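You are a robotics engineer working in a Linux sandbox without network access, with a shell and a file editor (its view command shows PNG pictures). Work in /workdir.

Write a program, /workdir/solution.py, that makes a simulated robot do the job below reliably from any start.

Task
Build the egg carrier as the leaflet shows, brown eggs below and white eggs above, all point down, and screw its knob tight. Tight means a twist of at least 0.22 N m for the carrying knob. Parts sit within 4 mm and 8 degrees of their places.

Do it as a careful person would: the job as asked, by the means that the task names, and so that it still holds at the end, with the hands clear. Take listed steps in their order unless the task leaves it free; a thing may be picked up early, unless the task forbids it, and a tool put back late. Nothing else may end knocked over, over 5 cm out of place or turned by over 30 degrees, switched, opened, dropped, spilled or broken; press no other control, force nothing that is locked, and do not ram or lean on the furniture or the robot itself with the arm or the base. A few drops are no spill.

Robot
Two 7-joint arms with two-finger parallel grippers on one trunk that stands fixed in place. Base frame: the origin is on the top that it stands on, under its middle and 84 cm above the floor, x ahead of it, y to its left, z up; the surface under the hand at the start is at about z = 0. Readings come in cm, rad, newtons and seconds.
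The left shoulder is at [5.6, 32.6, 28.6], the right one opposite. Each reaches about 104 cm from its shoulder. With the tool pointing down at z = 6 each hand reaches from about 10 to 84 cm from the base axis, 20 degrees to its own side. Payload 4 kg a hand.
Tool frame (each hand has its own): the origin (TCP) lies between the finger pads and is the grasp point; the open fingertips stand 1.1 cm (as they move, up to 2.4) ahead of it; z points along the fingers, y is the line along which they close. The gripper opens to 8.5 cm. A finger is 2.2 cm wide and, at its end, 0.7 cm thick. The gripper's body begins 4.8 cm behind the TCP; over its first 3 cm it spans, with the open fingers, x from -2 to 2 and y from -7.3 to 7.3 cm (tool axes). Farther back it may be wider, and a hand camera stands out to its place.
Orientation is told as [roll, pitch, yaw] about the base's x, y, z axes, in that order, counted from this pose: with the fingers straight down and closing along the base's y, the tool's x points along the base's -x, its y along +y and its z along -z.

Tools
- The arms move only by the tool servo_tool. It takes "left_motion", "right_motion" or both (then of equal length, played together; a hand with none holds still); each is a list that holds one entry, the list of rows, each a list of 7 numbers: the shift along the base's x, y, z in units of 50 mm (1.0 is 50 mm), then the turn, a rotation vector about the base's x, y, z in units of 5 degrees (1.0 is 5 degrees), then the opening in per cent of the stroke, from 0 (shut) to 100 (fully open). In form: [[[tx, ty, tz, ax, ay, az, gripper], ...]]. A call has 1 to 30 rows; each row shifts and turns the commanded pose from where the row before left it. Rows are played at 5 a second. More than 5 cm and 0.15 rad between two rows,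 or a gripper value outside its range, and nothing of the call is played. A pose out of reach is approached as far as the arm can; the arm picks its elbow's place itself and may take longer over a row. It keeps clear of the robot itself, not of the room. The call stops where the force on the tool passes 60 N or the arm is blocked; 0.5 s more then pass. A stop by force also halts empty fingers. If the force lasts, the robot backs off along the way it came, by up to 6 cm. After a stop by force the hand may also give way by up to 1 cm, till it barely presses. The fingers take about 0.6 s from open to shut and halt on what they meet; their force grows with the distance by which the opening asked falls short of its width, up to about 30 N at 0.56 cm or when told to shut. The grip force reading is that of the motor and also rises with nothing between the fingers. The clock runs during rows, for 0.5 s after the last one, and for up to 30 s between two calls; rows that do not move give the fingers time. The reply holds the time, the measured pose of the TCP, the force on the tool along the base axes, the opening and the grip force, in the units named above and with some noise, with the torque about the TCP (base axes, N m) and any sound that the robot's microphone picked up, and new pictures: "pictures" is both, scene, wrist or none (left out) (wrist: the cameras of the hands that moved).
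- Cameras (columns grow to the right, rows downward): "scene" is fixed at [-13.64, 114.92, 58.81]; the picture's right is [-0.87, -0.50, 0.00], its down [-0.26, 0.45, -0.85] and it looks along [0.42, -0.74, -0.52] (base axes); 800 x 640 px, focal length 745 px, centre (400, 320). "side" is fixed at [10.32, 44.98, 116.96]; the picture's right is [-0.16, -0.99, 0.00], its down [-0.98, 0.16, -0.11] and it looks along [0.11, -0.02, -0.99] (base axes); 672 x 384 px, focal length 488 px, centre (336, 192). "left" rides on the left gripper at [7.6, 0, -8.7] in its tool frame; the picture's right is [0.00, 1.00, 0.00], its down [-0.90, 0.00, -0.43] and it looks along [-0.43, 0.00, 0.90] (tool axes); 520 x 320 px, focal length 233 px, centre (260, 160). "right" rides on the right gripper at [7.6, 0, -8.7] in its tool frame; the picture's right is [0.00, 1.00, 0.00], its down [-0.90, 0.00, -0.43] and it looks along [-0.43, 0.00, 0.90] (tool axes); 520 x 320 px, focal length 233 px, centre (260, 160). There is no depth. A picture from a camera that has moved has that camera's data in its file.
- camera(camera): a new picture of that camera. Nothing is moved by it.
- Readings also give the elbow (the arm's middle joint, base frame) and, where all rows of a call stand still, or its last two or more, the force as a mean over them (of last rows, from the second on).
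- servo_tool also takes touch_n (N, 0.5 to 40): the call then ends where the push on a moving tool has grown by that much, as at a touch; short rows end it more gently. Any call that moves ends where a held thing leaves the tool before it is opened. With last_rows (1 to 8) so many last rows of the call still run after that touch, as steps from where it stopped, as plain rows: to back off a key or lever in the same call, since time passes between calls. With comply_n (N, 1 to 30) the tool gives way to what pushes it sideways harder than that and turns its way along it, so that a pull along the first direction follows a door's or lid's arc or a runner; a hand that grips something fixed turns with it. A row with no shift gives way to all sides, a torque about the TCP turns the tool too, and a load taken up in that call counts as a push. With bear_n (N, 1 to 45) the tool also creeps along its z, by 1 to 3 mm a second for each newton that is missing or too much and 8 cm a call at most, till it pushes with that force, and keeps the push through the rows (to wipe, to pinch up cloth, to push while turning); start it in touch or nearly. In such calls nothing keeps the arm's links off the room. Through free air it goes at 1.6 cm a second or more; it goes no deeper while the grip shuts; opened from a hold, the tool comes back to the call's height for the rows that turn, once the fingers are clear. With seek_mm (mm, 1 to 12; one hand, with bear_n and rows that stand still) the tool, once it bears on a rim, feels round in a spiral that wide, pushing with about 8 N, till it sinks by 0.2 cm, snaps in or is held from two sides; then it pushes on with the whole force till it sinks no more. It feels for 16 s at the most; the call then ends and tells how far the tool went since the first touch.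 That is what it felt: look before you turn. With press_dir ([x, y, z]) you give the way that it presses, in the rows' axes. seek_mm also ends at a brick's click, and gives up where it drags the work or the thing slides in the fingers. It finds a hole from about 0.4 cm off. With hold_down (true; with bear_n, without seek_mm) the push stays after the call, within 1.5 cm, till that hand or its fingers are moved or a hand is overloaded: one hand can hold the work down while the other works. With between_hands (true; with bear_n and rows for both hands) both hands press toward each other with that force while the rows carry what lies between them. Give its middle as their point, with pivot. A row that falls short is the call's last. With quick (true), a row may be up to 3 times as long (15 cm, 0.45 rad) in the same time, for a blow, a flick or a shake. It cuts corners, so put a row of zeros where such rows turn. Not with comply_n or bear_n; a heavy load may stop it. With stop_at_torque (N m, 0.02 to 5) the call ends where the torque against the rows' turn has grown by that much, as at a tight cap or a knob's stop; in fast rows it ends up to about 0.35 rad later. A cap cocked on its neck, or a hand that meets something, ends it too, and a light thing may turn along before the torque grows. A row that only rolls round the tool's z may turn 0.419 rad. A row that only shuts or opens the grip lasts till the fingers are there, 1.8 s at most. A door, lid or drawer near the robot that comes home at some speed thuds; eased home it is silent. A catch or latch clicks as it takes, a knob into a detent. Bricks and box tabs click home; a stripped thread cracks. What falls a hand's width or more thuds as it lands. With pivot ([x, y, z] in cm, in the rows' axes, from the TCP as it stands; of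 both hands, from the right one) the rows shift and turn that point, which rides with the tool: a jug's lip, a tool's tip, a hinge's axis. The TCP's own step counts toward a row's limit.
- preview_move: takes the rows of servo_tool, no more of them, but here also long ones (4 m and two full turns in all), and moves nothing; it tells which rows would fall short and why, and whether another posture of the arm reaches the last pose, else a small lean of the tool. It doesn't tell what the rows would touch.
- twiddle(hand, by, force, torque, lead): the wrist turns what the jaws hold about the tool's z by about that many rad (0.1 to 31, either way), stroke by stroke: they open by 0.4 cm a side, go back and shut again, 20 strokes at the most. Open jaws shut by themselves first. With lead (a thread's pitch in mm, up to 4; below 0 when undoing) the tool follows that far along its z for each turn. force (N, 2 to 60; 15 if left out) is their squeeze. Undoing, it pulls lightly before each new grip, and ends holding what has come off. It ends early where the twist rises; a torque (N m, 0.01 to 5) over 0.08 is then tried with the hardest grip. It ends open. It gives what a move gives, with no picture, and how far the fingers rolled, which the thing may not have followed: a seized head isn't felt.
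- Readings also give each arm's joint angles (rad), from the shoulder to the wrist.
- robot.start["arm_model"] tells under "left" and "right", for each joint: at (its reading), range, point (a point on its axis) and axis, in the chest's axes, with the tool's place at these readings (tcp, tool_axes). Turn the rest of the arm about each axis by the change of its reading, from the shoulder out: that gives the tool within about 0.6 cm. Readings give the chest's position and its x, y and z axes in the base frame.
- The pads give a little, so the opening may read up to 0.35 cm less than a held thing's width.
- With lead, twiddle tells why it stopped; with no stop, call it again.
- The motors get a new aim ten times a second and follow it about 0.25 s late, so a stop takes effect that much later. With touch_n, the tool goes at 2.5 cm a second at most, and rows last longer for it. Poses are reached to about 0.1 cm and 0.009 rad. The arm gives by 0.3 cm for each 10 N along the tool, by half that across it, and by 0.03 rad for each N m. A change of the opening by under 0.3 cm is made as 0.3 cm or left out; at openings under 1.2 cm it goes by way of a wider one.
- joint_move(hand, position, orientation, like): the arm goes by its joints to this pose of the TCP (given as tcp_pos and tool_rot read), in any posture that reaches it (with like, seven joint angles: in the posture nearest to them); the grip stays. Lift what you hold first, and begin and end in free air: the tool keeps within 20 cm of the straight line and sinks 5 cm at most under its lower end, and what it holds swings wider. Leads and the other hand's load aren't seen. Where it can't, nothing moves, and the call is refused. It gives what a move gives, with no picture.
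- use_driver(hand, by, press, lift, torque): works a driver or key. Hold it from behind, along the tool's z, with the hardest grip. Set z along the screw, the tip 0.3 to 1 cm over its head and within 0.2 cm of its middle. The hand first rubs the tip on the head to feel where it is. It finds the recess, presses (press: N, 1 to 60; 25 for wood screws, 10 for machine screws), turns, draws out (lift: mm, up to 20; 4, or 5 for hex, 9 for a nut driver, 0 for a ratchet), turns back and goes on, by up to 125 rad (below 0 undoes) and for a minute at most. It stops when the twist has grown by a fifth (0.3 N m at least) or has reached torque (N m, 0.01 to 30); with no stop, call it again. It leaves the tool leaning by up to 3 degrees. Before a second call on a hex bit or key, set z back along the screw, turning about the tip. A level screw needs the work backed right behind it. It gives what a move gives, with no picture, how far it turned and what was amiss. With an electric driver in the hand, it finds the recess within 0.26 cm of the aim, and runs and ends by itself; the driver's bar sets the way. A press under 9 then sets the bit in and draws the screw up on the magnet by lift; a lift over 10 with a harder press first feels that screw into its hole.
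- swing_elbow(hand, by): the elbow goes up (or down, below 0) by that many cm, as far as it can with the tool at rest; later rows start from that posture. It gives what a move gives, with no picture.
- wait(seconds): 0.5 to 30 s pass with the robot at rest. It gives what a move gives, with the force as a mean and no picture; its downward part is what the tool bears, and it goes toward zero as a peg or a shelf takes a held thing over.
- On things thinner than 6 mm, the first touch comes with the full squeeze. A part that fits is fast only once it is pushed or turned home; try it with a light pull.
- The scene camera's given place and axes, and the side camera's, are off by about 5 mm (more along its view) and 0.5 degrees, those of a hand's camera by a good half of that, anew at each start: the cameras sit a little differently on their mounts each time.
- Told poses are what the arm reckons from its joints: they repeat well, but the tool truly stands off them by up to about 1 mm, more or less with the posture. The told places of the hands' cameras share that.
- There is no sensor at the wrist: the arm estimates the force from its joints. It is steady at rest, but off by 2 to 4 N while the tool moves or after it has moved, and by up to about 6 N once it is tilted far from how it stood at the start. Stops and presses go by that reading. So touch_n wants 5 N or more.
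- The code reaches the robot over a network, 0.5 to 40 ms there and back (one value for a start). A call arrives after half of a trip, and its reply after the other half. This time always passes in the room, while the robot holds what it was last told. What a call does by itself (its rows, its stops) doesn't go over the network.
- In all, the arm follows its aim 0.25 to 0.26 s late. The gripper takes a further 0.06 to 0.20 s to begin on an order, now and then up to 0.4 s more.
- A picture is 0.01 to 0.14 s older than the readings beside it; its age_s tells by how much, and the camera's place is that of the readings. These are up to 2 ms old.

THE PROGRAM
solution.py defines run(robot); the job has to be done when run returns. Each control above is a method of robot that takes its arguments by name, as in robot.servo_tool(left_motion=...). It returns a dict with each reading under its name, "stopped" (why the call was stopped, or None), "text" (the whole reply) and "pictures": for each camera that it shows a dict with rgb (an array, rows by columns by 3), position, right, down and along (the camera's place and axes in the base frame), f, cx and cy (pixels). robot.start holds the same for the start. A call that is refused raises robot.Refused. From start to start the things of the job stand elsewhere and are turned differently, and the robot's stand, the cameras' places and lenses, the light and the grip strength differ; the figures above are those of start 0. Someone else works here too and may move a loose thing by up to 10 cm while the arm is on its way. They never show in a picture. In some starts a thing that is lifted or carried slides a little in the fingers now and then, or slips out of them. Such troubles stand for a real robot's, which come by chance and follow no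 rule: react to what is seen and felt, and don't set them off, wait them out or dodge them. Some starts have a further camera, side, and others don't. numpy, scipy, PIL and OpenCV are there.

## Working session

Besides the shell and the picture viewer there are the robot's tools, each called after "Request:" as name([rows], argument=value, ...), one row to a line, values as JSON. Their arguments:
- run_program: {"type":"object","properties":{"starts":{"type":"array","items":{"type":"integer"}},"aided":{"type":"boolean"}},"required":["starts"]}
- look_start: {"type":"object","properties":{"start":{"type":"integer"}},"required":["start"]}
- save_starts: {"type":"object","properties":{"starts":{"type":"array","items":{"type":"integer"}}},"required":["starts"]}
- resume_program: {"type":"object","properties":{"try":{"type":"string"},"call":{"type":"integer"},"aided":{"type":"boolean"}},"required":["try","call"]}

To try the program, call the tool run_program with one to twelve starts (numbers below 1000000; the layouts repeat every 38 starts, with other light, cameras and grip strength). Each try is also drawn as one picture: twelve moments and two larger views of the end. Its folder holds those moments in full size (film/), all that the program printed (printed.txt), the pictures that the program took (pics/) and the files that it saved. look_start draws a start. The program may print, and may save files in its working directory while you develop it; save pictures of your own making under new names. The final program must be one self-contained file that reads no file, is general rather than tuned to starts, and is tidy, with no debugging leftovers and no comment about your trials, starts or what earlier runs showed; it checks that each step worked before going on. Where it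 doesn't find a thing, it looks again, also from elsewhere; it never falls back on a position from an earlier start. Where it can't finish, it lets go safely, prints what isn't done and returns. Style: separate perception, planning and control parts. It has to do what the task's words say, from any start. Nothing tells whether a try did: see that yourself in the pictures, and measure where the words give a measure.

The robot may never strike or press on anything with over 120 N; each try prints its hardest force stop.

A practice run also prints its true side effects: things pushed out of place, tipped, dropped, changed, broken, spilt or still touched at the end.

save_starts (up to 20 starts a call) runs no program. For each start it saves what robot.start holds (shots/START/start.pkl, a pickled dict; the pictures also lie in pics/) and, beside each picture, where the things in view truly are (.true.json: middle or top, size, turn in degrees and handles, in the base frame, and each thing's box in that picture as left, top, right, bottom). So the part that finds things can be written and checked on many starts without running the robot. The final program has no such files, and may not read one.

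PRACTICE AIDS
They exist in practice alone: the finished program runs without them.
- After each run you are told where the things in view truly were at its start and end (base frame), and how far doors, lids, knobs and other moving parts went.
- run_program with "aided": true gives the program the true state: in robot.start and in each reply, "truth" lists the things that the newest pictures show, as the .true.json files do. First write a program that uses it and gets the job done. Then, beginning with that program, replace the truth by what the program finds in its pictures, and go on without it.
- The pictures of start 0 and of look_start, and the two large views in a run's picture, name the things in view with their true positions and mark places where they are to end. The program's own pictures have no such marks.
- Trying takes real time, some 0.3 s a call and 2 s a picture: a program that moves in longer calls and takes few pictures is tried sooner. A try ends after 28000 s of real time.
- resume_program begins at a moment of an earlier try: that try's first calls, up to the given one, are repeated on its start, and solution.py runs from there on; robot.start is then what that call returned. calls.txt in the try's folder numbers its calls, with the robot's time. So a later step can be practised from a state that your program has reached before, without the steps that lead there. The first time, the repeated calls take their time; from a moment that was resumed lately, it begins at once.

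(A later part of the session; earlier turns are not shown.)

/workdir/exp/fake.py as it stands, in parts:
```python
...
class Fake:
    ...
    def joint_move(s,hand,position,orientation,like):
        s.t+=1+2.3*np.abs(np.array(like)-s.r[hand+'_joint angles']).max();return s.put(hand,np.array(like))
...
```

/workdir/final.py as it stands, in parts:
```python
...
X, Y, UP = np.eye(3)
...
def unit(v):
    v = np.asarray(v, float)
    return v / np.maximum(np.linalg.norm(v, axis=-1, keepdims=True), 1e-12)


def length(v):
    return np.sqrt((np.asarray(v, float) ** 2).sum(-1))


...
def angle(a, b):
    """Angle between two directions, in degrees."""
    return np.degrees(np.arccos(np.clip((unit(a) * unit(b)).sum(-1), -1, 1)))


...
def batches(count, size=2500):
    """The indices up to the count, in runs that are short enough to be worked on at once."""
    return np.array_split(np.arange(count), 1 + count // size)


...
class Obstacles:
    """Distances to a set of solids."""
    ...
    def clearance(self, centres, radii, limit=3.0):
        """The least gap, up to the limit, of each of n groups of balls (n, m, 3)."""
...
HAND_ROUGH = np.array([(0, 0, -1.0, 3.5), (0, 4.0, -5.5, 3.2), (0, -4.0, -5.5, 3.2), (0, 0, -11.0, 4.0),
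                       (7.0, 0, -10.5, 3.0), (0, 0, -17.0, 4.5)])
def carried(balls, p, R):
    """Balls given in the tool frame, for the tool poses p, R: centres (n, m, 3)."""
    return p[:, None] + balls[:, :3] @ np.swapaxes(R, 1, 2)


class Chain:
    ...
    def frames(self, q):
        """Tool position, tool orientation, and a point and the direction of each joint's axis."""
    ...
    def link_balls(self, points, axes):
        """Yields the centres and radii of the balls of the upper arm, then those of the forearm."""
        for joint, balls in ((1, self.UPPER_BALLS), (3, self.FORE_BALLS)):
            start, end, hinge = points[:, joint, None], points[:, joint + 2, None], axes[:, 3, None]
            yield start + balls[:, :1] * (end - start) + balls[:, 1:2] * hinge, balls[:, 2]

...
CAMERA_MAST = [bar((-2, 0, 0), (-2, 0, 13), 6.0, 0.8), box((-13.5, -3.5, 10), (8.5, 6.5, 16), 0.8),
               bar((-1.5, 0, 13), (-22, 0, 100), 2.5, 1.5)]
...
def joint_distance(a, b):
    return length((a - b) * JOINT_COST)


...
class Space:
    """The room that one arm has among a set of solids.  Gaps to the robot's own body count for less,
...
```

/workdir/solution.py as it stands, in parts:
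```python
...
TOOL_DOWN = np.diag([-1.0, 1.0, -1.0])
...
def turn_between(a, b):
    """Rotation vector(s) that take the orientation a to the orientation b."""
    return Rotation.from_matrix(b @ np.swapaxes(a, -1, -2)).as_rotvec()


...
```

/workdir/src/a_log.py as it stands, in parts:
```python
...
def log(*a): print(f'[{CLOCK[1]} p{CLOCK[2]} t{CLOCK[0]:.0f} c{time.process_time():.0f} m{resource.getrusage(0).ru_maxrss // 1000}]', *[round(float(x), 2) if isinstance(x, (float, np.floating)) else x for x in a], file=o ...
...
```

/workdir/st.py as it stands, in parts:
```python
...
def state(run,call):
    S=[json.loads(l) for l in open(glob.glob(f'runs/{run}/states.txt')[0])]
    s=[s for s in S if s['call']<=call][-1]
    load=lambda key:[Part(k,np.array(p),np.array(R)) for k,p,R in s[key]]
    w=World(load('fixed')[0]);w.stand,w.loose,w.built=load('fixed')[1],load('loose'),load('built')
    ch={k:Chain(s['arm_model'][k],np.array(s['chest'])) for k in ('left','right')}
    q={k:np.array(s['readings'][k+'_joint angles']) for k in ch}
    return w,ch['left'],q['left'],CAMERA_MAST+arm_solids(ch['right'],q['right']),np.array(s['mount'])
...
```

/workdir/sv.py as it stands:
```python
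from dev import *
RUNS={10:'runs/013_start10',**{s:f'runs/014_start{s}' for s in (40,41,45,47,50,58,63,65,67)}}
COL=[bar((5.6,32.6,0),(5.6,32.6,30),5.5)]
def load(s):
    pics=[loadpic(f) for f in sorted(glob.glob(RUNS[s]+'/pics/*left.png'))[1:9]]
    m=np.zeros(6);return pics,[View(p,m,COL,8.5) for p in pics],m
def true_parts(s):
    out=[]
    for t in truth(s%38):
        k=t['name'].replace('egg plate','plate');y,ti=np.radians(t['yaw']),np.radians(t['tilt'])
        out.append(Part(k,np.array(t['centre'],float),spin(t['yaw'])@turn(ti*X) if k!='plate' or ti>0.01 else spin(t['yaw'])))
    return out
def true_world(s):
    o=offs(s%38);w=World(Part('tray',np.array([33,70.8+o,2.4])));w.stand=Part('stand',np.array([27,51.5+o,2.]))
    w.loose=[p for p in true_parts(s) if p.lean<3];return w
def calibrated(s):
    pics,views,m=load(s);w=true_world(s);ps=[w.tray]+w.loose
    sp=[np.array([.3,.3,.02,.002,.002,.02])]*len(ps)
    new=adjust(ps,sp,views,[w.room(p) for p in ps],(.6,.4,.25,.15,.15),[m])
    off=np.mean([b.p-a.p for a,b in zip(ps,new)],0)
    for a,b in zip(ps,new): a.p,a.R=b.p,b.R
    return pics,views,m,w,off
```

```bash
cd /workdir && tail -3 runs/032_start352/moves.txt | cut -c1-600; ls runs/032_start352/film; cat > t92.py <<'E'
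from st import *
np.set_printoptions(precision=2,suppress=True,linewidth=220)
w,ch,q,fx,m=state('032_start352',100)
D=[]
for f in glob.glob('runs/02[5-9]*/moves.txt')+glob.glob('runs/03*/moves.txt'):
    for l in open(f):
        m=json.loads(l)
        if m['side']=='left': D.append((f[5:17],m['call'],m['a'],m['b'],m['got'],m['dt'],bool(m['stopped'])))
A,B,Gt=(np.array([d[k] for d in D]) for k in (2,3,4));dev=joint_distance(B,Gt);dt=np.array([d[5] for d in D])
p,R,pts,ax=ch.frames(B);print(len(D))
wr=pts[:,5]-ch.shoulder;along=unit(wr);up=unit(pts[:,3]-ch.shoulder)
aside=unit(np.cross(along,UP));sw=np.degrees(np.arctan2((up*aside).sum(1),(up*np.cross(aside,along)).sum(1)))
sp=Space(ch,[],1.0)
(upper,ur),(fore,fr)=ch.link_balls(pts,ax)
fold=np.concatenate([(length(carried(HAND_ROUGH,p[k],R[k])[:,:,None]-upper[k][:,None])-HAND_ROUGH[:,3:]-ur).min((1,2)) for k in batches(len(p))])
lean=angle(R[:,:,2],-UP);rad=length(wr[:,:2])
for k in np.argsort(-dev)[:16]: print(f'{dev[k]:.2f}',D[k][0],D[k][1],A[k],B[k],Gt[k],f'dt {dt[k]:.1f}',D[k][6],'tcp',p[k].round(),'wrist',wr[k].round(),f'sw {sw[k]:.0f} fold {fold[k]:.1f} lean {lean[k]:.0f}')
print('wrist radius pct',np.percentile(rad,[0,0.1,1,5,50]),'tcp z',np.percentile(p[:,2],[50,95,99,99.9,100]),'swivel',np.percentile(abs(sw),[50,95,99,99.9,100]))
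for k in np.argsort(rad)[:14]: print(f'{dev[k]:.2f}',D[k][0],D[k][1],B[k],f'dt {dt[k]:.1f}','tcp',p[k].round(),'wrist',wr[k].round(),f'sw {sw[k]:.0f} fold {fold[k]:.1f} lean {lean[k]:.0f}')
print()
for k in np.argsort(-abs(sw))[:14]: print(f'{dev[k]:.2f}',D[k][0],D[k][1],B[k],f'dt {dt[k]:.1f}','tcp',p[k].round(),'wrist',wr[k].round(),f'sw {sw[k]:.0f} fold {fold[k]:.1f} lean {lean[k]:.0f}')
E
python t92.py
```

```text
{"call": 835, "side": "left", "a": [0.553, -0.827, 0.759, 2.176, 0.087, 1.316, 1.534], "b": [0.616833643220018, -0.9001863377696315, 1.1812616821357231, 2.1679015852006445, 0.03206714816934209, 1.3120066916694963, 1.4570640239898525], "t": 1598.8, "held": null, "got": [0.62, -0.906, 1.183, 2.168, 0.033, 1.311, 1.457], "dt": 1.7000000000000455, "cpu": 201.084682374, "stopped": null}
{"call": 837, "side": "left", "a": [0.62, -0.906, 1.183, 2.168, 0.033, 1.311, 1.457], "b": [0.6251279899620337, -0.8296998754404277, 1.015301652420149, 2.042429543407847, 0.2906607785511983, 1.5306292484191744, 1.336544910079621], "t": 1600.5, "held": null, "got": [0.628, -0.836, 1.014, 2.044, 0.293, 1.531, 1.33], "dt": 2.7000000000000455, "cpu": 202.241433335, "stopped": null}
{"call": 838, "side": "left", "a": [0.628, -0.836, 1.014, 2.044, 0.293, 1.531, 1.33], "b": [0.6302559799240675, -0.7533997508808554, 0.8476033048402979, 1.9168590868156936, 0.5483215571023966, 1.750258496838349, 1.216089820159242], "t": 1603.2, "held": null, "got": [0.627, -0.754, 0.848, 1.916, 0.548, 1.749, 1.22], "dt": 1.3999999999998636, "cpu": 202.24828862, "stopped": null}
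00_0s.png
01_36s.png
02_85s.png
03_150s.png
04_237s.png
05_370s.png
06_515s.png
07_785s.png
08_918s.png
09_1074s.png
10_1323s.png
11_1605s.png
25750
4.51 030_start333 841 [-1.4  -0.37 -0.61  1.47  0.53  1.73 -0.07] [-1.42 -0.76 -0.57  1.45  0.73  1.8   0.35] [2.08 0.63 2.53 1.49 0.95 2.01 0.14] dt 9.5 False tcp [ 5. 41. 68.] wrist [ 15. -15.  51.] sw 101 fold 19.7 lean 68
2.56 032_start352 12 [-1.44 -0.38 -0.64  1.48  0.53  1.72 -0.05] [-1.44 -0.76 -0.58  1.46  0.73  1.8   0.35] [0.6  0.05 1.07 1.38 0.69 2.   0.09] dt 5.9 True tcp [ 5. 42. 67.] wrist [ 15. -15.  51.] sw 99 fold 19.6 lean 68
1.11 025_start235 196 [ 1.53 -1.21  0.61  1.76  0.37  1.64 -1.94] [ 1.73 -1.31  0.32  1.66  0.16  1.61 -1.78] [ 1.01 -0.81  1.02  1.68 -0.48  1.81 -0.72] dt 4.2 False tcp [19. 33. 55.] wrist [14. 28. 39.] sw -153 fold 15.4 lean 65
0.94 025_start230 675 [ 1.57 -1.59  1.36  1.83  0.71  1.23 -2.22] [ 1.08 -1.83  1.17  1.52  0.47  1.49 -1.97] [ 1.07 -1.26  2.    1.52 -0.27  1.44 -1.21] dt 3.9 False tcp [32. 65. 26.] wrist [ 5. 54.  2.] sw -118 fold 23.4 lean 83
0.86 026_start278 106 [-0.26 -0.    0.66  2.24 -0.08  1.26 -0.21] [-1.04  0.02  0.11  2.16 -0.48  1.51 -0.35] [-0.38  0.    0.78  2.18 -0.48  1.51 -0.33] dt 2.6 False tcp [24. 39. 29.] wrist [11. 24. 24.] sw -1 fold 8.8 lean 40
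0.69 028_start324 172 [ 1.1  -0.91  0.9   1.76  0.27  1.42 -1.84] [ 1.56 -1.08  0.46  1.81 -0.03  1.29 -1.47] [ 1.04 -0.81  0.72  1.82 -0.52  1.49 -0.82] dt 4.4 False tcp [19. 23. 56.] wrist [13. 18. 41.] sw -127 fold 18.9 lean 65
0.64 026_start278 105 [-0.13 -0.01  0.54  2.31  0.33  1.01 -0.1 ] [-0.75  0.01  0.16  2.23 -0.08  1.26 -0.22] [-0.26 -0.    0.66  2.24 -0.08  1.26 -0.21] dt 2.3 False tcp [17. 43. 22.] wrist [16. 20. 23.] sw -1 fold 10.2 lean 21
0.64 031_start371 89 [ 0.46  0.03 -0.55  2.37  0.52  0.86 -0.11] [ 1.18  0.   -0.26  2.41  0.92  0.86  0.28] [ 0.68  0.02 -0.76  2.39  0.93  0.87  0.28] dt 2.5 False tcp [27. 12. 23.] wrist [  3. -21.  19.] sw -1 fold 13.7 lean 38
0.60 026_start302 553 [-0.03 -0.    0.37  2.13 -0.3   0.98 -0.4 ] [ 0.33 -0.    0.94  2.   -0.21  1.27 -0.31] [-0.13  0.01  0.47  1.98 -0.21  1.27 -0.31] dt 2.1 False tcp [31. 42. 28.] wrist [25. 16. 29.] sw -0 fold 17.2 lean 13
0.53 026_start295 103 [ 0.8   1.3  -2.    2.19  0.25  1.39  2.  ] [ 0.69  1.67 -1.97  2.25  0.1   1.16  1.82] [ 0.62  1.26 -1.62  2.24 -0.18  1.24  2.39] dt 3.0 True tcp [-9. 26. 34.] wrist [  5. -31.   9.] sw -111 fold 10.4 lean 85
0.52 030_start314 254 [ 0.5   0.01  0.47  2.38 -0.31  0.56 -0.19] [ 1.13 -0.02  0.61  2.42 -0.35  0.67 -0.12] [ 0.72 -0.01  0.21  2.41 -0.37  0.67 -0.11] dt 2.3 False tcp [24. 15. 17.] wrist [ 18. -11.  19.] sw -1 fold 13.6 lean 14
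0.51 030_start317 933 [-0.42 -0.03  0.49  1.69  0.18  1.32 -0.44] [-0.75  0.01  0.    1.77  0.21  1.18 -0.88] [-0.35  0.    0.4   1.78  0.21  1.18 -0.88] dt 2.0 False tcp [29. 62. 34.] wrist [23. 21. 35.] sw -1 fold 23.4 lean 15
0.50 031_start367 373 [-0.33 -0.05  0.28  2.1  -0.44  1.25  2.6 ] [-0.9  -0.01  0.08  1.93 -0.36  1.43  2.65] [-0.5  -0.02  0.47  1.93 -0.35  1.43  2.64] dt 2.2 False tcp [28. 46. 32.] wrist [16. 24. 32.] sw -1 fold 14.3 lean 23
0.48 030_start333 843 [1.65 0.5  2.04 1.51 0.79 1.94 0.3 ] [1.27 0.34 1.53 1.55 0.65 1.89 0.43] [1.61 0.45 1.94 1.57 0.75 1.91 0.33] dt 2.1 True tcp [26. 48. 52.] wrist [36. -6. 39.] sw 31 fold 15.6 lean 59
0.48 031_start371 88 [ 0.23  0.04 -0.33  2.35  0.1   0.84 -0.49] [ 0.83  0.01 -0.17  2.38  0.51  0.85 -0.1 ] [ 0.46  0.03 -0.55  2.37  0.52  0.86 -0.11] dt 2.2 False tcp [26. 22. 19.] wrist [ 12. -18.  19.] sw -1 fold 12.3 lean 21
0.47 026_start295 260 [ 0.55  0.01  0.51  2.39 -0.3   0.55 -0.21] [ 1.13 -0.01  0.61  2.41 -0.35  0.67 -0.12] [ 0.77  0.    0.25  2.4  -0.37  0.67 -0.1 ] dt 2.2 False tcp [24. 15. 17.] wrist [ 18. -11.  19.] sw -1 fold 13.6 lean 14
wrist radius pct [ 0.62  8.21 15.7  20.33 32.6 ] tcp z [21.49 34.62 43.12 63.53 94.18] swivel [ 21.88  75.51  95.71 110.6  152.86]
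0.05 031_start367 65 [ 0.18 -0.62  0.02  1.52 -1.32  1.86  1.14] dt 1.9 tcp [-1.  5. 72.] wrist [ 0.  1. 54.] sw -93 fold 19.6 lean 69
0.05 026_start291 12 [-0.68 -0.71  0.01  1.87  0.09  1.86  1.15] dt 2.0 tcp [ 8. 38. 42.] wrist [ 1.  1. 44.] sw -3 fold 3.9 lean 8
0.03 025_start235 14 [-0.19 -0.71  0.03  1.87  0.15  1.54  1.01] dt 2.0 tcp [19. 41. 45.] wrist [ 1.  1. 44.] sw -33 fold 11.4 lean 26
0.06 028_start341 12 [-0.72 -0.69  0.01  1.87  0.09  1.84  1.17] dt 2.1 tcp [ 9. 39. 42.] wrist [ 2.  2. 44.] sw -5 fold 4.2 lean 8
0.03 031_start370 15 [-0.21 -0.7   0.07  1.87  0.16  1.46  0.73] dt 1.9 tcp [21. 43. 46.] wrist [ 1.  2. 44.] sw -48 fold 14.1 lean 30
0.03 032_start346 12 [-0.25 -0.69  0.04  1.87  0.1   1.58  0.95] dt 1.7 tcp [18. 40. 44.] wrist [ 2.  2. 44.] sw -27 fold 10.4 lean 22
0.03 030_start317 857 [ 1.7  -0.73 -0.07  1.7   0.2   1.83  0.9 ] dt 1.8 tcp [ 9. 24. 49.] wrist [-2.  3. 49.] sw 134 fold 10.1 lean 24
0.01 031_start377 686 [ 0.8  -0.7  -0.09  2.05  0.26  1.49  1.43] dt 1.8 tcp [20. 28. 39.] wrist [ 1. -4. 39.] sw 31 fold 7.8 lean 25
0.00 026_start268 348 [ 0.3  -0.57 -0.04  1.66  0.27  1.94  1.43] dt 2.0 tcp [16. 37. 49.] wrist [ 4. -3. 50.] sw 13 fold 8.5 lean 17
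0.03 031_start376 591 [ 0.41 -0.67 -0.08  2.2   0.19  1.32  1.7 ] dt 2.3 tcp [21. 31. 34.] wrist [ 4. -4. 34.] sw 18 fold 8.2 lean 21
0.04 032_start353 704 [ 0.41 -0.66 -0.08  2.2   0.19  1.32  1.7 ] dt 2.3 tcp [21. 31. 34.] wrist [ 4. -4. 34.] sw 18 fold 8.3 lean 21
0.03 026_start280 594 [ 0.4  -0.67 -0.09  2.19  0.18  1.32  1.71] dt 2.2 tcp [21. 31. 34.] wrist [ 4. -4. 34.] sw 20 fold 8.2 lean 21
0.03 032_start352 832 [ 0.4  -0.67 -0.1   2.2   0.19  1.32  1.7 ] dt 2.2 tcp [21. 31. 34.] wrist [ 4. -4. 34.] sw 21 fold 8.2 lean 21
0.08 030_start306 782 [ 1.29 -0.83  0.2   2.04  0.58  1.46 -1.  ] dt 2.0 tcp [28. 31. 43.] wrist [ 5.  4. 39.] sw -104 fold 15.1 lean 36

1.11 025_start235 196 [ 1.73 -1.31  0.32  1.66  0.16  1.61 -1.78] dt 4.2 tcp [19. 33. 55.] wrist [14. 28. 39.] sw -153 fold 15.4 lean 65
0.42 030_start306 784 [ 1.55 -1.33  0.3   2.09  0.78  1.49 -0.17] dt 3.1 tcp [32. 37. 41.] wrist [ 8. 19. 32.] sw -150 fold 15.2 lean 51
0.06 030_start306 783 [ 1.42 -1.08  0.25  2.06  0.68  1.48 -0.59] dt 1.6 tcp [29. 34. 43.] wrist [ 5. 12. 37.] sw -141 fold 15.2 lean 44
0.03 030_start317 857 [ 1.7  -0.73 -0.07  1.7   0.2   1.83  0.9 ] dt 1.8 tcp [ 9. 24. 49.] wrist [-2.  3. 49.] sw 134 fold 10.1 lean 24
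0.01 025_start245 465 [-0.09  0.5  -2.66  0.64  0.5   1.88 -0.31] dt 1.9 tcp [ 8.  7. 79.] wrist [17. -5. 67.] sw -131 fold 18.8 lean 57
0.10 025_start235 195 [ 1.6  -1.25  0.55  1.75  0.41  1.68 -2.02] dt 1.6 tcp [28. 37. 44.] wrist [17. 25. 37.] sw -131 fold 13.1 lean 46
0.69 028_start324 172 [ 1.56 -1.08  0.46  1.81 -0.03  1.29 -1.47] dt 4.4 tcp [19. 23. 56.] wrist [13. 18. 41.] sw -127 fold 18.9 lean 65
0.23 025_start224 552 [ 1.66 -1.63  0.89  2.27  1.41  1.11 -2.28] dt 1.4 tcp [49. 39. 28.] wrist [21. 21. 15.] sw -122 fold 20.2 lean 60
0.12 026_start291 229 [ 1.08 -1.51  0.82  2.17  0.74  1.94  0.17] dt 1.6 tcp [15. 53. 19.] wrist [ 6. 30. 20.] sw -121 fold 5.0 lean 18
0.21 028_start339 571 [ 0.99 -1.48  0.86  1.77  1.06  1.37  0.84] dt 2.7 tcp [31. 73. 33.] wrist [ 1. 41. 24.] sw -121 fold 23.4 lean 51
0.12 025_start215 221 [ 1.08 -1.51  0.83  2.16  0.75  1.94  0.16] dt 1.6 tcp [15. 53. 19.] wrist [ 6. 30. 20.] sw -120 fold 5.3 lean 18
0.21 025_start229 601 [ 1.79 -1.67  0.97  2.25  0.52  1.17  0.82] dt 2.2 tcp [28. 23. 29.] wrist [25. 19. 13.] sw -120 fold 12.6 lean 67
0.07 028_start327 135 [ 0.94 -1.29  0.63  2.41  0.6   0.88 -2.01] dt 1.9 tcp [31. 37. 34.] wrist [ 2. 18. 22.] sw -119 fold 11.8 lean 58
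0.94 025_start230 675 [ 1.08 -1.83  1.17  1.52  0.47  1.49 -1.97] dt 3.9 tcp [32. 65. 26.] wrist [ 5. 54.  2.] sw -118 fold 23.4 lean 83
```

```bash
cd /workdir && cat >> t92.py <<'E'
print()
k=np.argsort(-dev)[1];print('elbow',pts[k,3],'wrist',pts[k,5],'tcp',p[k], 'a elbow',ch.frames(A[k])[2][0,3],ch.frames(A[k])[2][0,5])
for j in np.argsort(joint_distance(B,B[k]))[:10]: print(f'{dev[j]:.2f}',D[j][0],D[j][1],B[j],f'dt {dt[j]:.1f}',pts[j,3].round(),pts[j,5].round(),p[j].round(),f'lean {lean[j]:.0f}')
print()
for j in np.argsort(length(pts[:,3]-pts[k,3])+length(pts[:,5]-pts[k,5]))[:12]: print(f'{dev[j]:.2f}',D[j][0],D[j][1],B[j],f'dt {dt[j]:.1f}',pts[j,3].round(),pts[j,5].round(),p[j].round(),f'lean {lean[j]:.0f}')
for z in (45,50,55,60): print(z,(p[:,2]>z).sum(),((p[:,2]>z)&(lean>55)).sum(),len({D[j][0] for j in np.flatnonzero(p[:,2]>z)}),len({d[0] for d in D}))
print('refused:');os.system("grep -h refused runs/02[5-9]*/log.txt runs/03*/log.txt | cut -c1-160 | head -20")
E
python t92.py | tail -52
```

```text
0.23 025_start224 552 [ 1.66 -1.63  0.89  2.27  1.41  1.11 -2.28] dt 1.4 tcp [49. 39. 28.] wrist [21. 21. 15.] sw -122 fold 20.2 lean 60
0.12 026_start291 229 [ 1.08 -1.51  0.82  2.17  0.74  1.94  0.17] dt 1.6 tcp [15. 53. 19.] wrist [ 6. 30. 20.] sw -121 fold 5.0 lean 18
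0.21 028_start339 571 [ 0.99 -1.48  0.86  1.77  1.06  1.37  0.84] dt 2.7 tcp [31. 73. 33.] wrist [ 1. 41. 24.] sw -121 fold 23.4 lean 51
0.12 025_start215 221 [ 1.08 -1.51  0.83  2.16  0.75  1.94  0.16] dt 1.6 tcp [15. 53. 19.] wrist [ 6. 30. 20.] sw -120 fold 5.3 lean 18
0.21 025_start229 601 [ 1.79 -1.67  0.97  2.25  0.52  1.17  0.82] dt 2.2 tcp [28. 23. 29.] wrist [25. 19. 13.] sw -120 fold 12.6 lean 67
0.07 028_start327 135 [ 0.94 -1.29  0.63  2.41  0.6   0.88 -2.01] dt 1.9 tcp [31. 37. 34.] wrist [ 2. 18. 22.] sw -119 fold 11.8 lean 58
0.94 025_start230 675 [ 1.08 -1.83  1.17  1.52  0.47  1.49 -1.97] dt 3.9 tcp [32. 65. 26.] wrist [ 5. 54.  2.] sw -118 fold 23.4 lean 83

elbow [ 1.42  4.14 58.86] wrist [21.16 17.92 79.07] tcp [ 4.91 41.57 67.47] a elbow [ 3.31 17.45 67.59] [25.28 36.68 79.26]
2.56 032_start352 12 [-1.44 -0.76 -0.58  1.46  0.73  1.8   0.35] dt 5.9 [ 1.  4. 59.] [21. 18. 79.] [ 5. 42. 67.] lean 68
4.51 030_start333 841 [-1.42 -0.76 -0.57  1.45  0.73  1.8   0.35] dt 9.5 [ 1.  4. 59.] [21. 18. 79.] [ 5. 41. 68.] lean 68
0.05 028_start339 11 [-1.55 -0.75 -0.35  1.81  0.34  1.77  0.4 ] dt 1.9 [ 5.  4. 59.] [16. 30. 73.] [ 3. 42. 48.] lean 36
0.06 027_start339 11 [-1.56 -0.75 -0.34  1.81  0.34  1.77  0.4 ] dt 1.6 [ 5.  4. 59.] [16. 30. 73.] [ 3. 42. 48.] [2 p0 t10 c7]     refused [ 1.1   0.11  0.42  1.64 -0.01  1.64  1.97] [ 1.48 -0.08  0.97  2.02  0.06  1.79  1.74]
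[104 p17 t207 c46]     refused [-1.49 -0.38 -1.45  2.14 -0.6   1.41  0.32] [-1.47 -0.04 -1.28  2.28 -0.68  1.31  0.05]
[320 p58 t554 c73]     refused [-1.8  -0.33 -1.52  2.15 -0.67  1.41 -0.11] [-1.96  0.15 -1.28  2.15 -0.54  1.32 -0.56]
[497 p90 t865 c111]     refused [ 0.31 -0.36 -0.44  0.96  0.17  1.67  2.78] [ 0.01 -0.84 -0.44  0.93  0.15  1.61  2.82]
[113 p18 t233 c51]     refused [-0.42  1.37 -1.72  2.29  0.65  1.49 -1.26] [-0.47  1.48 -1.79  2.4   0.71  1.56 -1.72]
[114 p18 t234 c51]     refused [-0.43  1.36 -1.7   2.29  0.67  1.47 -1.46] [-0.47  1.48 -1.79  2.4   0.71  1.56 -1.72]
[115 p18 t235 c52]     refused [-0.44  1.35 -1.69  2.3   0.68  1.46 -1.54] [-0.47  1.48 -1.79  2.4   0.71  1.56 -1.72]
[116 p18 t236 c52]     refused [-0.44  1.35 -1.68  2.3   0.68  1.46 -1.57] [-0.47  1.48 -1.79  2.4   0.71  1.56 -1.72]
[122 p18 t249 c53]     refused [-0.3   1.54 -1.61  2.16  0.65  1.67  0.95] [-0.29  1.63 -1.63  2.22  0.64  1.73  1.25]
[124 p18 t254 c53]     refused [-0.27  1.64 -1.64  2.18  0.65  1.73  1.21] [-0.29  1.63 -1.63  2.22  0.64  1.73  1.25]
[137 p20 t281 c59]     refused [ 1.06  0.11 -1.55  2.17  0.51  1.23 -0.74] [ 1.13 -0.4  -1.36  2.11  0.46  1.33 -1.04]
[506 p82 t890 c129 m424]     refused [ 1.44  0.27  1.77  2.36  0.07  0.94 -0.15] [ 1.49 -0.16  1.71  2.31  0.14  0.99  0.32]
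[129 p18 t267 c80 m361]     refused [-0.38  1.41 -1.52  2.23  0.6   1.58  1.65] [-0.48  1.61 -1.66  2.25  0.66  1.66  1.53]
[132 p18 t276 c81 m361]     refused [-0.48  1.57 -1.64  2.22  0.65  1.65  1.55] [-0.48  1.61 -1.66  2.25  0.66  1.66  1.53]
[78 p12 t159 c55 m226]     refused [-1.81 -0.33 -1.46  2.17 -0.5   1.48  0.18] [-1.94 -0.02 -1.43  2.2  -0.59  1.42 -0.19]
lean 36
0.06 028_start339 12 [-1.37 -0.66 -0.71  1.79  0.15  1.7   0.67] dt 1.6 [ 0.  7. 61.] [25. 25. 70.] [17. 41. 44.] lean 34
0.06 027_start339 12 [-1.37 -0.67 -0.71  1.8   0.15  1.7   0.67] dt 1.6 [ 0.  7. 61.] [25. 25. 70.] [17. 41. 44.] lean 34
0.06 025_start238 12 [-1.46 -0.59 -0.72  1.76  0.12  1.72  0.44] dt 1.9 [ 3.  9. 63.] [26. 29. 71.] [18. 42. 44.] lean 29
0.06 030_start333 840 [-1.45 -0.38 -0.63  1.47  0.51  1.71 -0.04] dt 1.8 [ 3. 17. 67.] [25. 37. 80.] [14. 55. 57.] lean 44
0.03 032_start352 11 [-1.47 -0.38 -0.65  1.48  0.51  1.71 -0.04] dt 1.8 [ 4. 17. 68.] [25. 37. 79.] [14. 55. 57.] lean 44
0.06 028_start324 514 [-1.36 -0.41 -0.45  1.63  0.33  1.46  0.49] dt 2.0 [ 2. 16. 67.] [21. 39. 77.] [17. 58. 52.] lean 38

2.56 032_start352 12 [-1.44 -0.76 -0.58  1.46  0.73  1.8   0.35] dt 5.9 [ 1.  4. 59.] [21. 18. 79.] [ 5. 42. 67.] lean 68
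4.51 030_start333 841 [-1.42 -0.76 -0.57  1.45  0.73  1.8   0.35] dt 9.5 [ 1.  4. 59.] [21. 18. 79.] [ 5. 41. 68.] lean 68
0.06 027_start339 12 [-1.37 -0.67 -0.71  1.8   0.15  1.7   0.67] dt 1.6 [ 0.  7. 61.] [25. 25. 70.] [17. 41. 44.] lean 34
0.06 028_start339 12 [-1.37 -0.66 -0.71  1.79  0.15  1.7   0.67] dt 1.6 [ 0.  7. 61.] [25. 25. 70.] [17. 41. 44.] lean 34
0.05 028_start339 11 [-1.55 -0.75 -0.35  1.81  0.34  1.77  0.4 ] dt 1.9 [ 5.  4. 59.] [16. 30. 73.] [ 3. 42. 48.] lean 36
0.06 027_start339 11 [-1.56 -0.75 -0.34  1.81  0.34  1.77  0.4 ] dt 1.6 [ 5.  4. 59.] [16. 30. 73.] [ 3. 42. 48.] lean 36
0.03 028_start336 33 [-1.49 -0.73 -0.85  1.95 -0.33  1.53 -0.86] dt 1.9 [ 3.  5. 60.] [27. 25. 64.] [27. 33. 34.] lean 15
0.03 027_start336 33 [-1.49 -0.73 -0.85  1.95 -0.33  1.53 -0.86] dt 2.1 [ 3.  5. 60.] [27. 25. 64.] [27. 33. 34.] lean 15
0.03 030_start336 34 [-1.49 -0.73 -0.85  1.95 -0.33  1.53 -0.86] dt 1.9 [ 3.  5. 60.] [27. 25. 64.] [27. 33. 34.] lean 15
0.02 025_start228 627 [1.87 0.49 2.12 1.34 0.61 1.87 0.33] dt 1.7 [ 2. 13. 66.] [30. 15. 79.] [25. 41. 62.] lean 57
0.03 026_start295 837 [-1.33 -0.57 -0.95  1.7   0.04  1.61  1.71] dt 1.6 [-0. 11. 64.] [29. 21. 70.] [28. 37. 43.] lean 30
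0.06 025_start238 12 [-1.46 -0.59 -0.72  1.76  0.12  1.72  0.44] dt 1.9 [ 3.  9. 63.] [26. 29. 71.] [18. 42. 44.] lean 29
45 185 72 44 84
50 107 62 30 84
55 70 51 24 84
60 45 37 20 84
refused:
```

View /workdir/runs/032_start352/film/11_1605s.png

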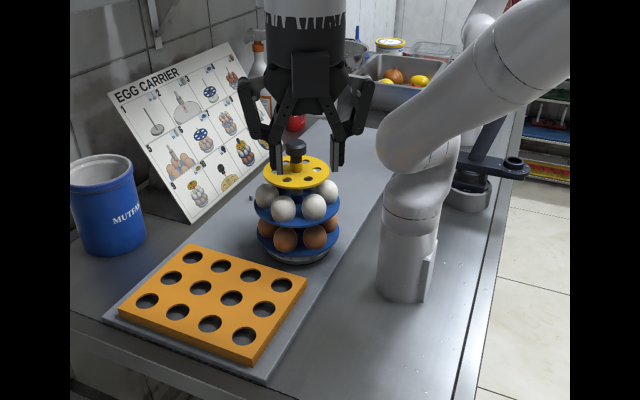

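```bash
cd /workdir && python - <<'E'
s=open('t92.py').read()
s=s[:s.index("for k in np.argsort(-dev)[:16]")]
s+='''
mast=Obstacles(CAMERA_MAST[2:]);g=np.minimum(mast.clearance(upper,ur,20.),mast.clearance(fore,fr,20.))
for j in np.argsort(g)[:30]: print(f'mast {g[j]:.1f} dev {dev[j]:.2f}',D[j][0],D[j][1],B[j],f'dt {dt[j]:.1f}',pts[j,3].round(),pts[j,5].round(),p[j].round(),f'lean {lean[j]:.0f} moved',(ch.frames(Gt[j])[2][0,3]-pts[j,3]).round(1))
print(np.percentile(g,[0.1,0.5,1,2,5,10]))
'''
open('t93.py','w').write(s)
E
python t93.py
```

```text
25750
mast 0.5 dev 0.09 026_start280 538 [-1.58 -1.45 -0.98  2.1  -0.34  1.54  2.03] dt 1.8 [ 5. -9. 33.] [28.  9. 46.] [22. 32. 26.] lean 51 moved [-1.6  0.4  2.5]
mast 0.9 dev 0.02 030_start333 125 [ 1.09  1.33 -1.92  2.37  1.36  0.29  2.36] dt 2.0 [26. -3. 39.] [-3.  9. 42.] [-32.  19.  35.] lean 77 moved [0.1 0.2 0.5]
mast 1.0 dev 0.04 025_start229 74 [-1.43 -0.85 -1.47  1.82 -0.34  1.53  1.32] dt 1.6 [ 0.  1. 56.] [32.  5. 52.] [29. 19. 25.] lean 29 moved [0.1 0.7 0.8]
mast 1.1 dev 0.01 032_start343 710 [-1.49 -1.06 -1.67  1.27 -0.81  1.62  1.78] dt 2.7 [ 2. -4. 49.] [ 31. -16.  50.] [34. -9. 20.] lean 14 moved [0.  0.1 0.1]
mast 1.1 dev 0.03 032_start343 64 [-1.46 -0.92 -1.48  1.83 -0.67  1.32  1.22] dt 1.4 [ 1. -0. 54.] [32.  4. 50.] [36. 12. 21.] lean 17 moved [0.1 0.6 0.8]
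mast 1.2 dev 0.05 032_start343 275 [-1.48 -0.97 -1.77  1.51 -0.29  1.76 -1.2 ] dt 2.1 [ 2. -2. 52.] [ 32. -10.  47.] [28. 10. 24.] lean 42 moved [0.4 0.7 1.1]
mast 1.2 dev 0.02 026_start280 500 [-1.47 -0.94 -1.52  1.1  -0.94  1.68  1.5 ] dt 1.9 [ 1. -1. 53.] [ 28. -15.  62.] [ 34. -16.  32.] lean 12 moved [0.1 0.2 0.3]
mast 1.3 dev 0.00 030_start314 706 [-1.51 -1.11 -1.62  1.97 -0.42  1.54  1.41] dt 2.2 [ 2. -5. 47.] [32.  3. 40.] [22. 22. 17.] lean 43 moved [0.1 0.  0. ]
mast 1.5 dev 0.04 026_start295 135 [ 0.88  1.   -1.82  2.28  0.52  0.96  0.01] dt 2.0 [29.  7. 52.] [-2.  8. 46.] [-14.  20.  21.] lean 34 moved [-0.3  0.7  1. ]
mast 1.6 dev 0.03 032_start343 92 [-1.47 -0.89 -1.52  1.82 -0.35  1.51  1.34] dt 1.4 [ 1.  0. 55.] [32.  4. 50.] [29. 19. 24.] lean 31 moved [-0.   0.6  0.8]
mast 1.6 dev 0.39 026_start280 536 [-1.65 -1.67 -1.13  1.26 -0.45  1.47  1.97] dt 2.1 [ 8. -9. 24.] [ 36. -17.  35.] [50. 10. 30.] lean 81 moved [-2.1 -0.2  8.5]
mast 1.6 dev 0.06 026_start280 537 [-1.59 -1.46 -1.23  1.68 -0.22  1.46  1.87] dt 1.7 [ 6. -9. 33.] [35. -4. 42.] [37. 26. 32.] lean 72 moved [-0.5  0.2  1.6]
mast 1.6 dev 0.06 026_start285 677 [-1.46 -0.88 -1.31  1.76 -0.54  1.56  1.9 ] dt 1.9 [ 1.  1. 55.] [32.  6. 57.] [33. 16. 27.] lean 18 moved [-0.4  1.3  1.4]
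mast 1.7 dev 0.01 025_start221 329 [-1.54 -1.2  -1.41  1.97 -0.59  1.76 -1.65] dt 2.6 [ 4. -6. 43.] [33.  5. 42.] [21. 18. 17.] lean 35 moved [-0.  -0.1 -0.4]
mast 1.7 dev 0.03 032_start343 60 [-1.55 -1.26 -1.59  1.65 -0.58  1.5   1.52] dt 1.1 [ 4. -7. 41.] [35. -6. 39.] [36. 14. 15.] lean 39 moved [0.1 0.3 0.8]
mast 1.7 dev 0.07 025_start241 280 [-1.58 -1.41 -1.21  1.94 -0.68  1.5   1.68] dt 2.0 [ 6. -9. 35.] [33.  4. 42.] [34. 24. 18.] lean 39 moved [-0.5  0.4  2.1]
mast 1.7 dev 0.05 032_start343 59 [-1.52 -1.12 -1.43  1.77 -0.53  1.48  1.47] dt 0.8 [ 3. -5. 46.] [34.  1. 47.] [34. 18. 21.] lean 33 moved [0.  0.6 1.2]
mast 1.7 dev 0.02 031_start367 592 [-1.35 -0.71 -1.86  1.52 -0.4   1.56 -0.46] dt 2.0 [-1.  6. 60.] [26. -9. 55.] [27.  1. 26.] lean 18 moved [0.2 0.3 0.3]
mast 1.8 dev 0.02 026_start295 846 [ 0.11 -0.73 -1.4   2.26 -0.56  1.45  1.72] dt 1.8 [-22.  37.  59.] [-9. 11. 47.] [-7. 22. 18.] lean 20 moved [0.5 0.3 0.4]
mast 2.0 dev 0.04 032_start343 63 [-1.54 -1.18 -1.57  1.72 -0.61  1.44  1.43] dt 2.1 [ 4. -6. 44.] [35. -3. 42.] [36. 14. 16.] lean 33 moved [0.  0.4 1. ]
mast 2.0 dev 0.03 031_start374 70 [-1.52 -1.04 -2.05  2.06  0.11  0.47 -1.71] dt 2.3 [ 3. -3. 49.] [27.  1. 30.] [45. 18. 12.] lean 53 moved [-0.4 -0.3 -0.6]
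mast 2.2 dev 0.00 026_start295 101 [ 0.91  0.96 -2.05  2.12  0.4   1.62  2.16] dt 1.7 [28.  7. 53.] [-3.  9. 54.] [-2. 21. 26.] lean 24 moved [-0.  -0.1 -0. ]
mast 2.2 dev 0.02 030_start333 124 [ 0.93  1.04 -1.74  2.38  0.92  0.41  2.5 ] dt 2.0 [29.  5. 50.] [-1. 10. 42.] [-25.  15.  23.] lean 51 moved [ 0.  -0.3 -0.4]
mast 2.2 dev 0.06 026_start285 65 [-1.15 -0.63 -0.77  2.29 -0.45  1.33  0.21] dt 31.7 [-5. 10. 62.] [21. 27. 55.] [22. 27. 24.] lean 1 moved [-0.6  1.5  0.8]
mast 2.2 dev 0.01 028_start324 683 [-1.51 -1.02 -1.32  2.17 -1.16  1.11 -2.31] dt 1.8 [ 3. -3. 50.] [29. 13. 46.] [41. 15. 17.] lean 22 moved [-0.1  0.2  0.2]
mast 2.3 dev 0.02 026_start295 100 [ 0.7   0.8  -1.64  2.17  0.38  1.45  2.37] dt 1.8 [30. 15. 58.] [ 2.  4. 48.] [ 2. 20. 21.] lean 31 moved [ 0.2 -0.3 -0.3]
mast 2.3 dev 0.03 025_start229 73 [-1.55 -1.17 -1.61  1.67 -0.55  1.47  1.48] dt 1.6 [ 4. -6. 44.] [35. -4. 42.] [36. 13. 16.] lean 35 moved [-0.   0.3  0.7]
mast 2.3 dev 0.02 032_start343 91 [-1.55 -1.17 -1.62  1.67 -0.55  1.46  1.48] dt 1.9 [ 4. -6. 44.] [35. -4. 41.] [36. 14. 16.] lean 36 moved [0.2 0.1 0.4]
mast 2.3 dev 0.04 031_start366 606 [-1.5  -0.91 -2.02  1.19 -0.45  1.77  0.36] dt 2.6 [ 2. -0. 54.] [ 27. -19.  51.] [27. -6. 23.] lean 25 moved [-0.4 -0.4 -0.6]
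mast 2.3 dev 0.05 025_start224 219 [-1.52 -1.06 -1.39  2.28 -0.57  1.33  1.57] dt 1.7 [ 3. -4. 49.] [28. 15. 42.] [21. 27. 15.] lean 28 moved [-0.3  0.8  1.4]
[ 2.26  3.03  3.54  4.37  6.61 11.3 ]
```

```bash
cd /workdir && python - <<'E'
from st import *
w,ch,q,fx,m=state('032_start352',100)
M=[json.loads(l) for l in open('runs/032_start352/moves.txt')];m=[x for x in M if x['call']==12][0]
a,b=np.array(m['a']),np.array(m['b'])
Q=np.linspace(a,b,6);p,R,_,_=ch.frames(Q)
rows=[[*((p[i+1]-p[i])/5).tolist(),*(np.degrees(turn_between(R[i],R[i+1]))/5).tolist(),100.0] for i in range(5)]
mv=[dict(position=p[i].tolist(),like=Q[i].tolist(),orientation=Rotation.from_matrix(R[i]@TOOL_DOWN).as_euler('xyz').tolist()) for i in range(1,6)]
open('solution.py','w').write(f'''import numpy as np
ROWS={rows!r}
MV={mv!r}
def run(robot):
    print(robot.preview_move(left_motion=[ROWS])['text'])
    for m in MV:
        r=robot.joint_move(hand='left',**m)
        d=np.array(r['left_joint angles'])-m['like']
        print(r['time_s'],np.round(d,2),r['left_elbow'],r['right_elbow'],r['stopped'])
        if abs(d).max()>1: print(r['text']);break
''')
E
```

```text
(no output)
```

Request:
resume_program(try="032_start352", call=11)

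```text
start 352: the program ran to its end; ended at 24 s after 6 calls; force stops 0; side effects: none; picture: runs/033_start352/film.png
truly, at the start (base frame, cm): short spacer middle [15.9, 16.7, 1.0], turned -93.0 degrees; egg plate middle [38.5, -3.5, 2.5], turned -90.0 degrees; brown egg middle [24.0, 56.8, 4.6], turned -90.0 degrees; brown egg middle [24.0, 50.8, 4.6], turned -90.0 degrees; brown egg middle [24.0, 44.8, 4.6], turned -90.0 degrees; brown egg middle [30.0, 56.8, 4.6], turned -90.0 degrees; brown egg middle [30.0, 50.8, 4.6], turned -90.0 degrees; brown egg middle [28.3, 18.5, 4.2], turned 72.0 degrees; long spacer middle [50.0, 20.2, 2.3], turned -173.0 degrees; egg plate middle [26.8, -24.2, 2.5], turned 88.0 degrees; white egg middle [36.0, 56.8, 4.6], turned -90.0 degrees; white egg middle [36.0, 50.8, 4.6], turned -90.0 degrees; white egg middle [36.0, 44.8, 4.6], turned -90.0 degrees; white egg middle [42.0, 56.8, 4.6], turned -90.0 degrees; white egg middle [42.0, 50.8, 4.6], turned -90.0 degrees; white egg middle [42.0, 44.8, 4.6], turned -90.0 degrees
truly, at the end (base frame, cm): short spacer middle [15.9, 16.7, 1.0], turned -93.0 degrees; egg plate middle [38.5, -3.5, 2.5], turned -90.0 degrees; brown egg middle [24.0, 56.8, 4.6], turned -90.0 degrees; brown egg middle [24.0, 50.8, 4.6], turned -90.0 degrees; brown egg middle [24.0, 44.8, 4.6], turned -90.0 degrees; brown egg middle [30.0, 56.8, 4.6], turned -90.0 degrees; brown egg middle [30.0, 50.8, 4.6], turned -90.0 degrees; brown egg middle [28.3, 18.5, 4.2], turned 72.0 degrees; long spacer middle [50.0, 20.2, 2.3], turned -173.0 degrees; egg plate middle [26.8, -24.2, 2.5], turned 88.0 degrees; white egg middle [36.0, 56.8, 4.6], turned -90.0 degrees; white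 egg middle [36.0, 50.8, 4.6], turned -90.0 degrees; white egg middle [36.0, 44.8, 4.6], turned -90.0 degrees; white egg middle [42.0, 56.8, 4.6], turned -90.0 degrees; white egg middle [42.0, 50.8, 4.6], turned -90.0 degrees; white egg middle [42.0, 44.8, 4.6], turned -90.0 degrees
every row is in reach
19.9 [ 0.03  0.01  0.01  0.    0.01  0.01 -0.01] [2.4, 15.0, 66.39] [-3.88, -37.08, 69.31] None
20.9 [ 0.04  0.01 -0.    0.    0.02  0.02 -0.02] [1.79, 12.31, 65.0] [-3.88, -37.08, 69.31] None
21.8 [ 0.03  0.01 -0.   -0.    0.01  0.01 -0.01] [1.61, 9.47, 63.19] [-3.88, -37.08, 69.31] None
22.8 [ 0.03  0.01 -0.    0.    0.01  0.01 -0.01] [1.1, 6.79, 61.19] [-3.88, -37.08, 69.31] None
23.7 [ 0.02  0.01 -0.   -0.    0.01  0.01 -0.01] [0.9, 4.39, 59.11] [-3.88, -37.08, 69.31] None
```

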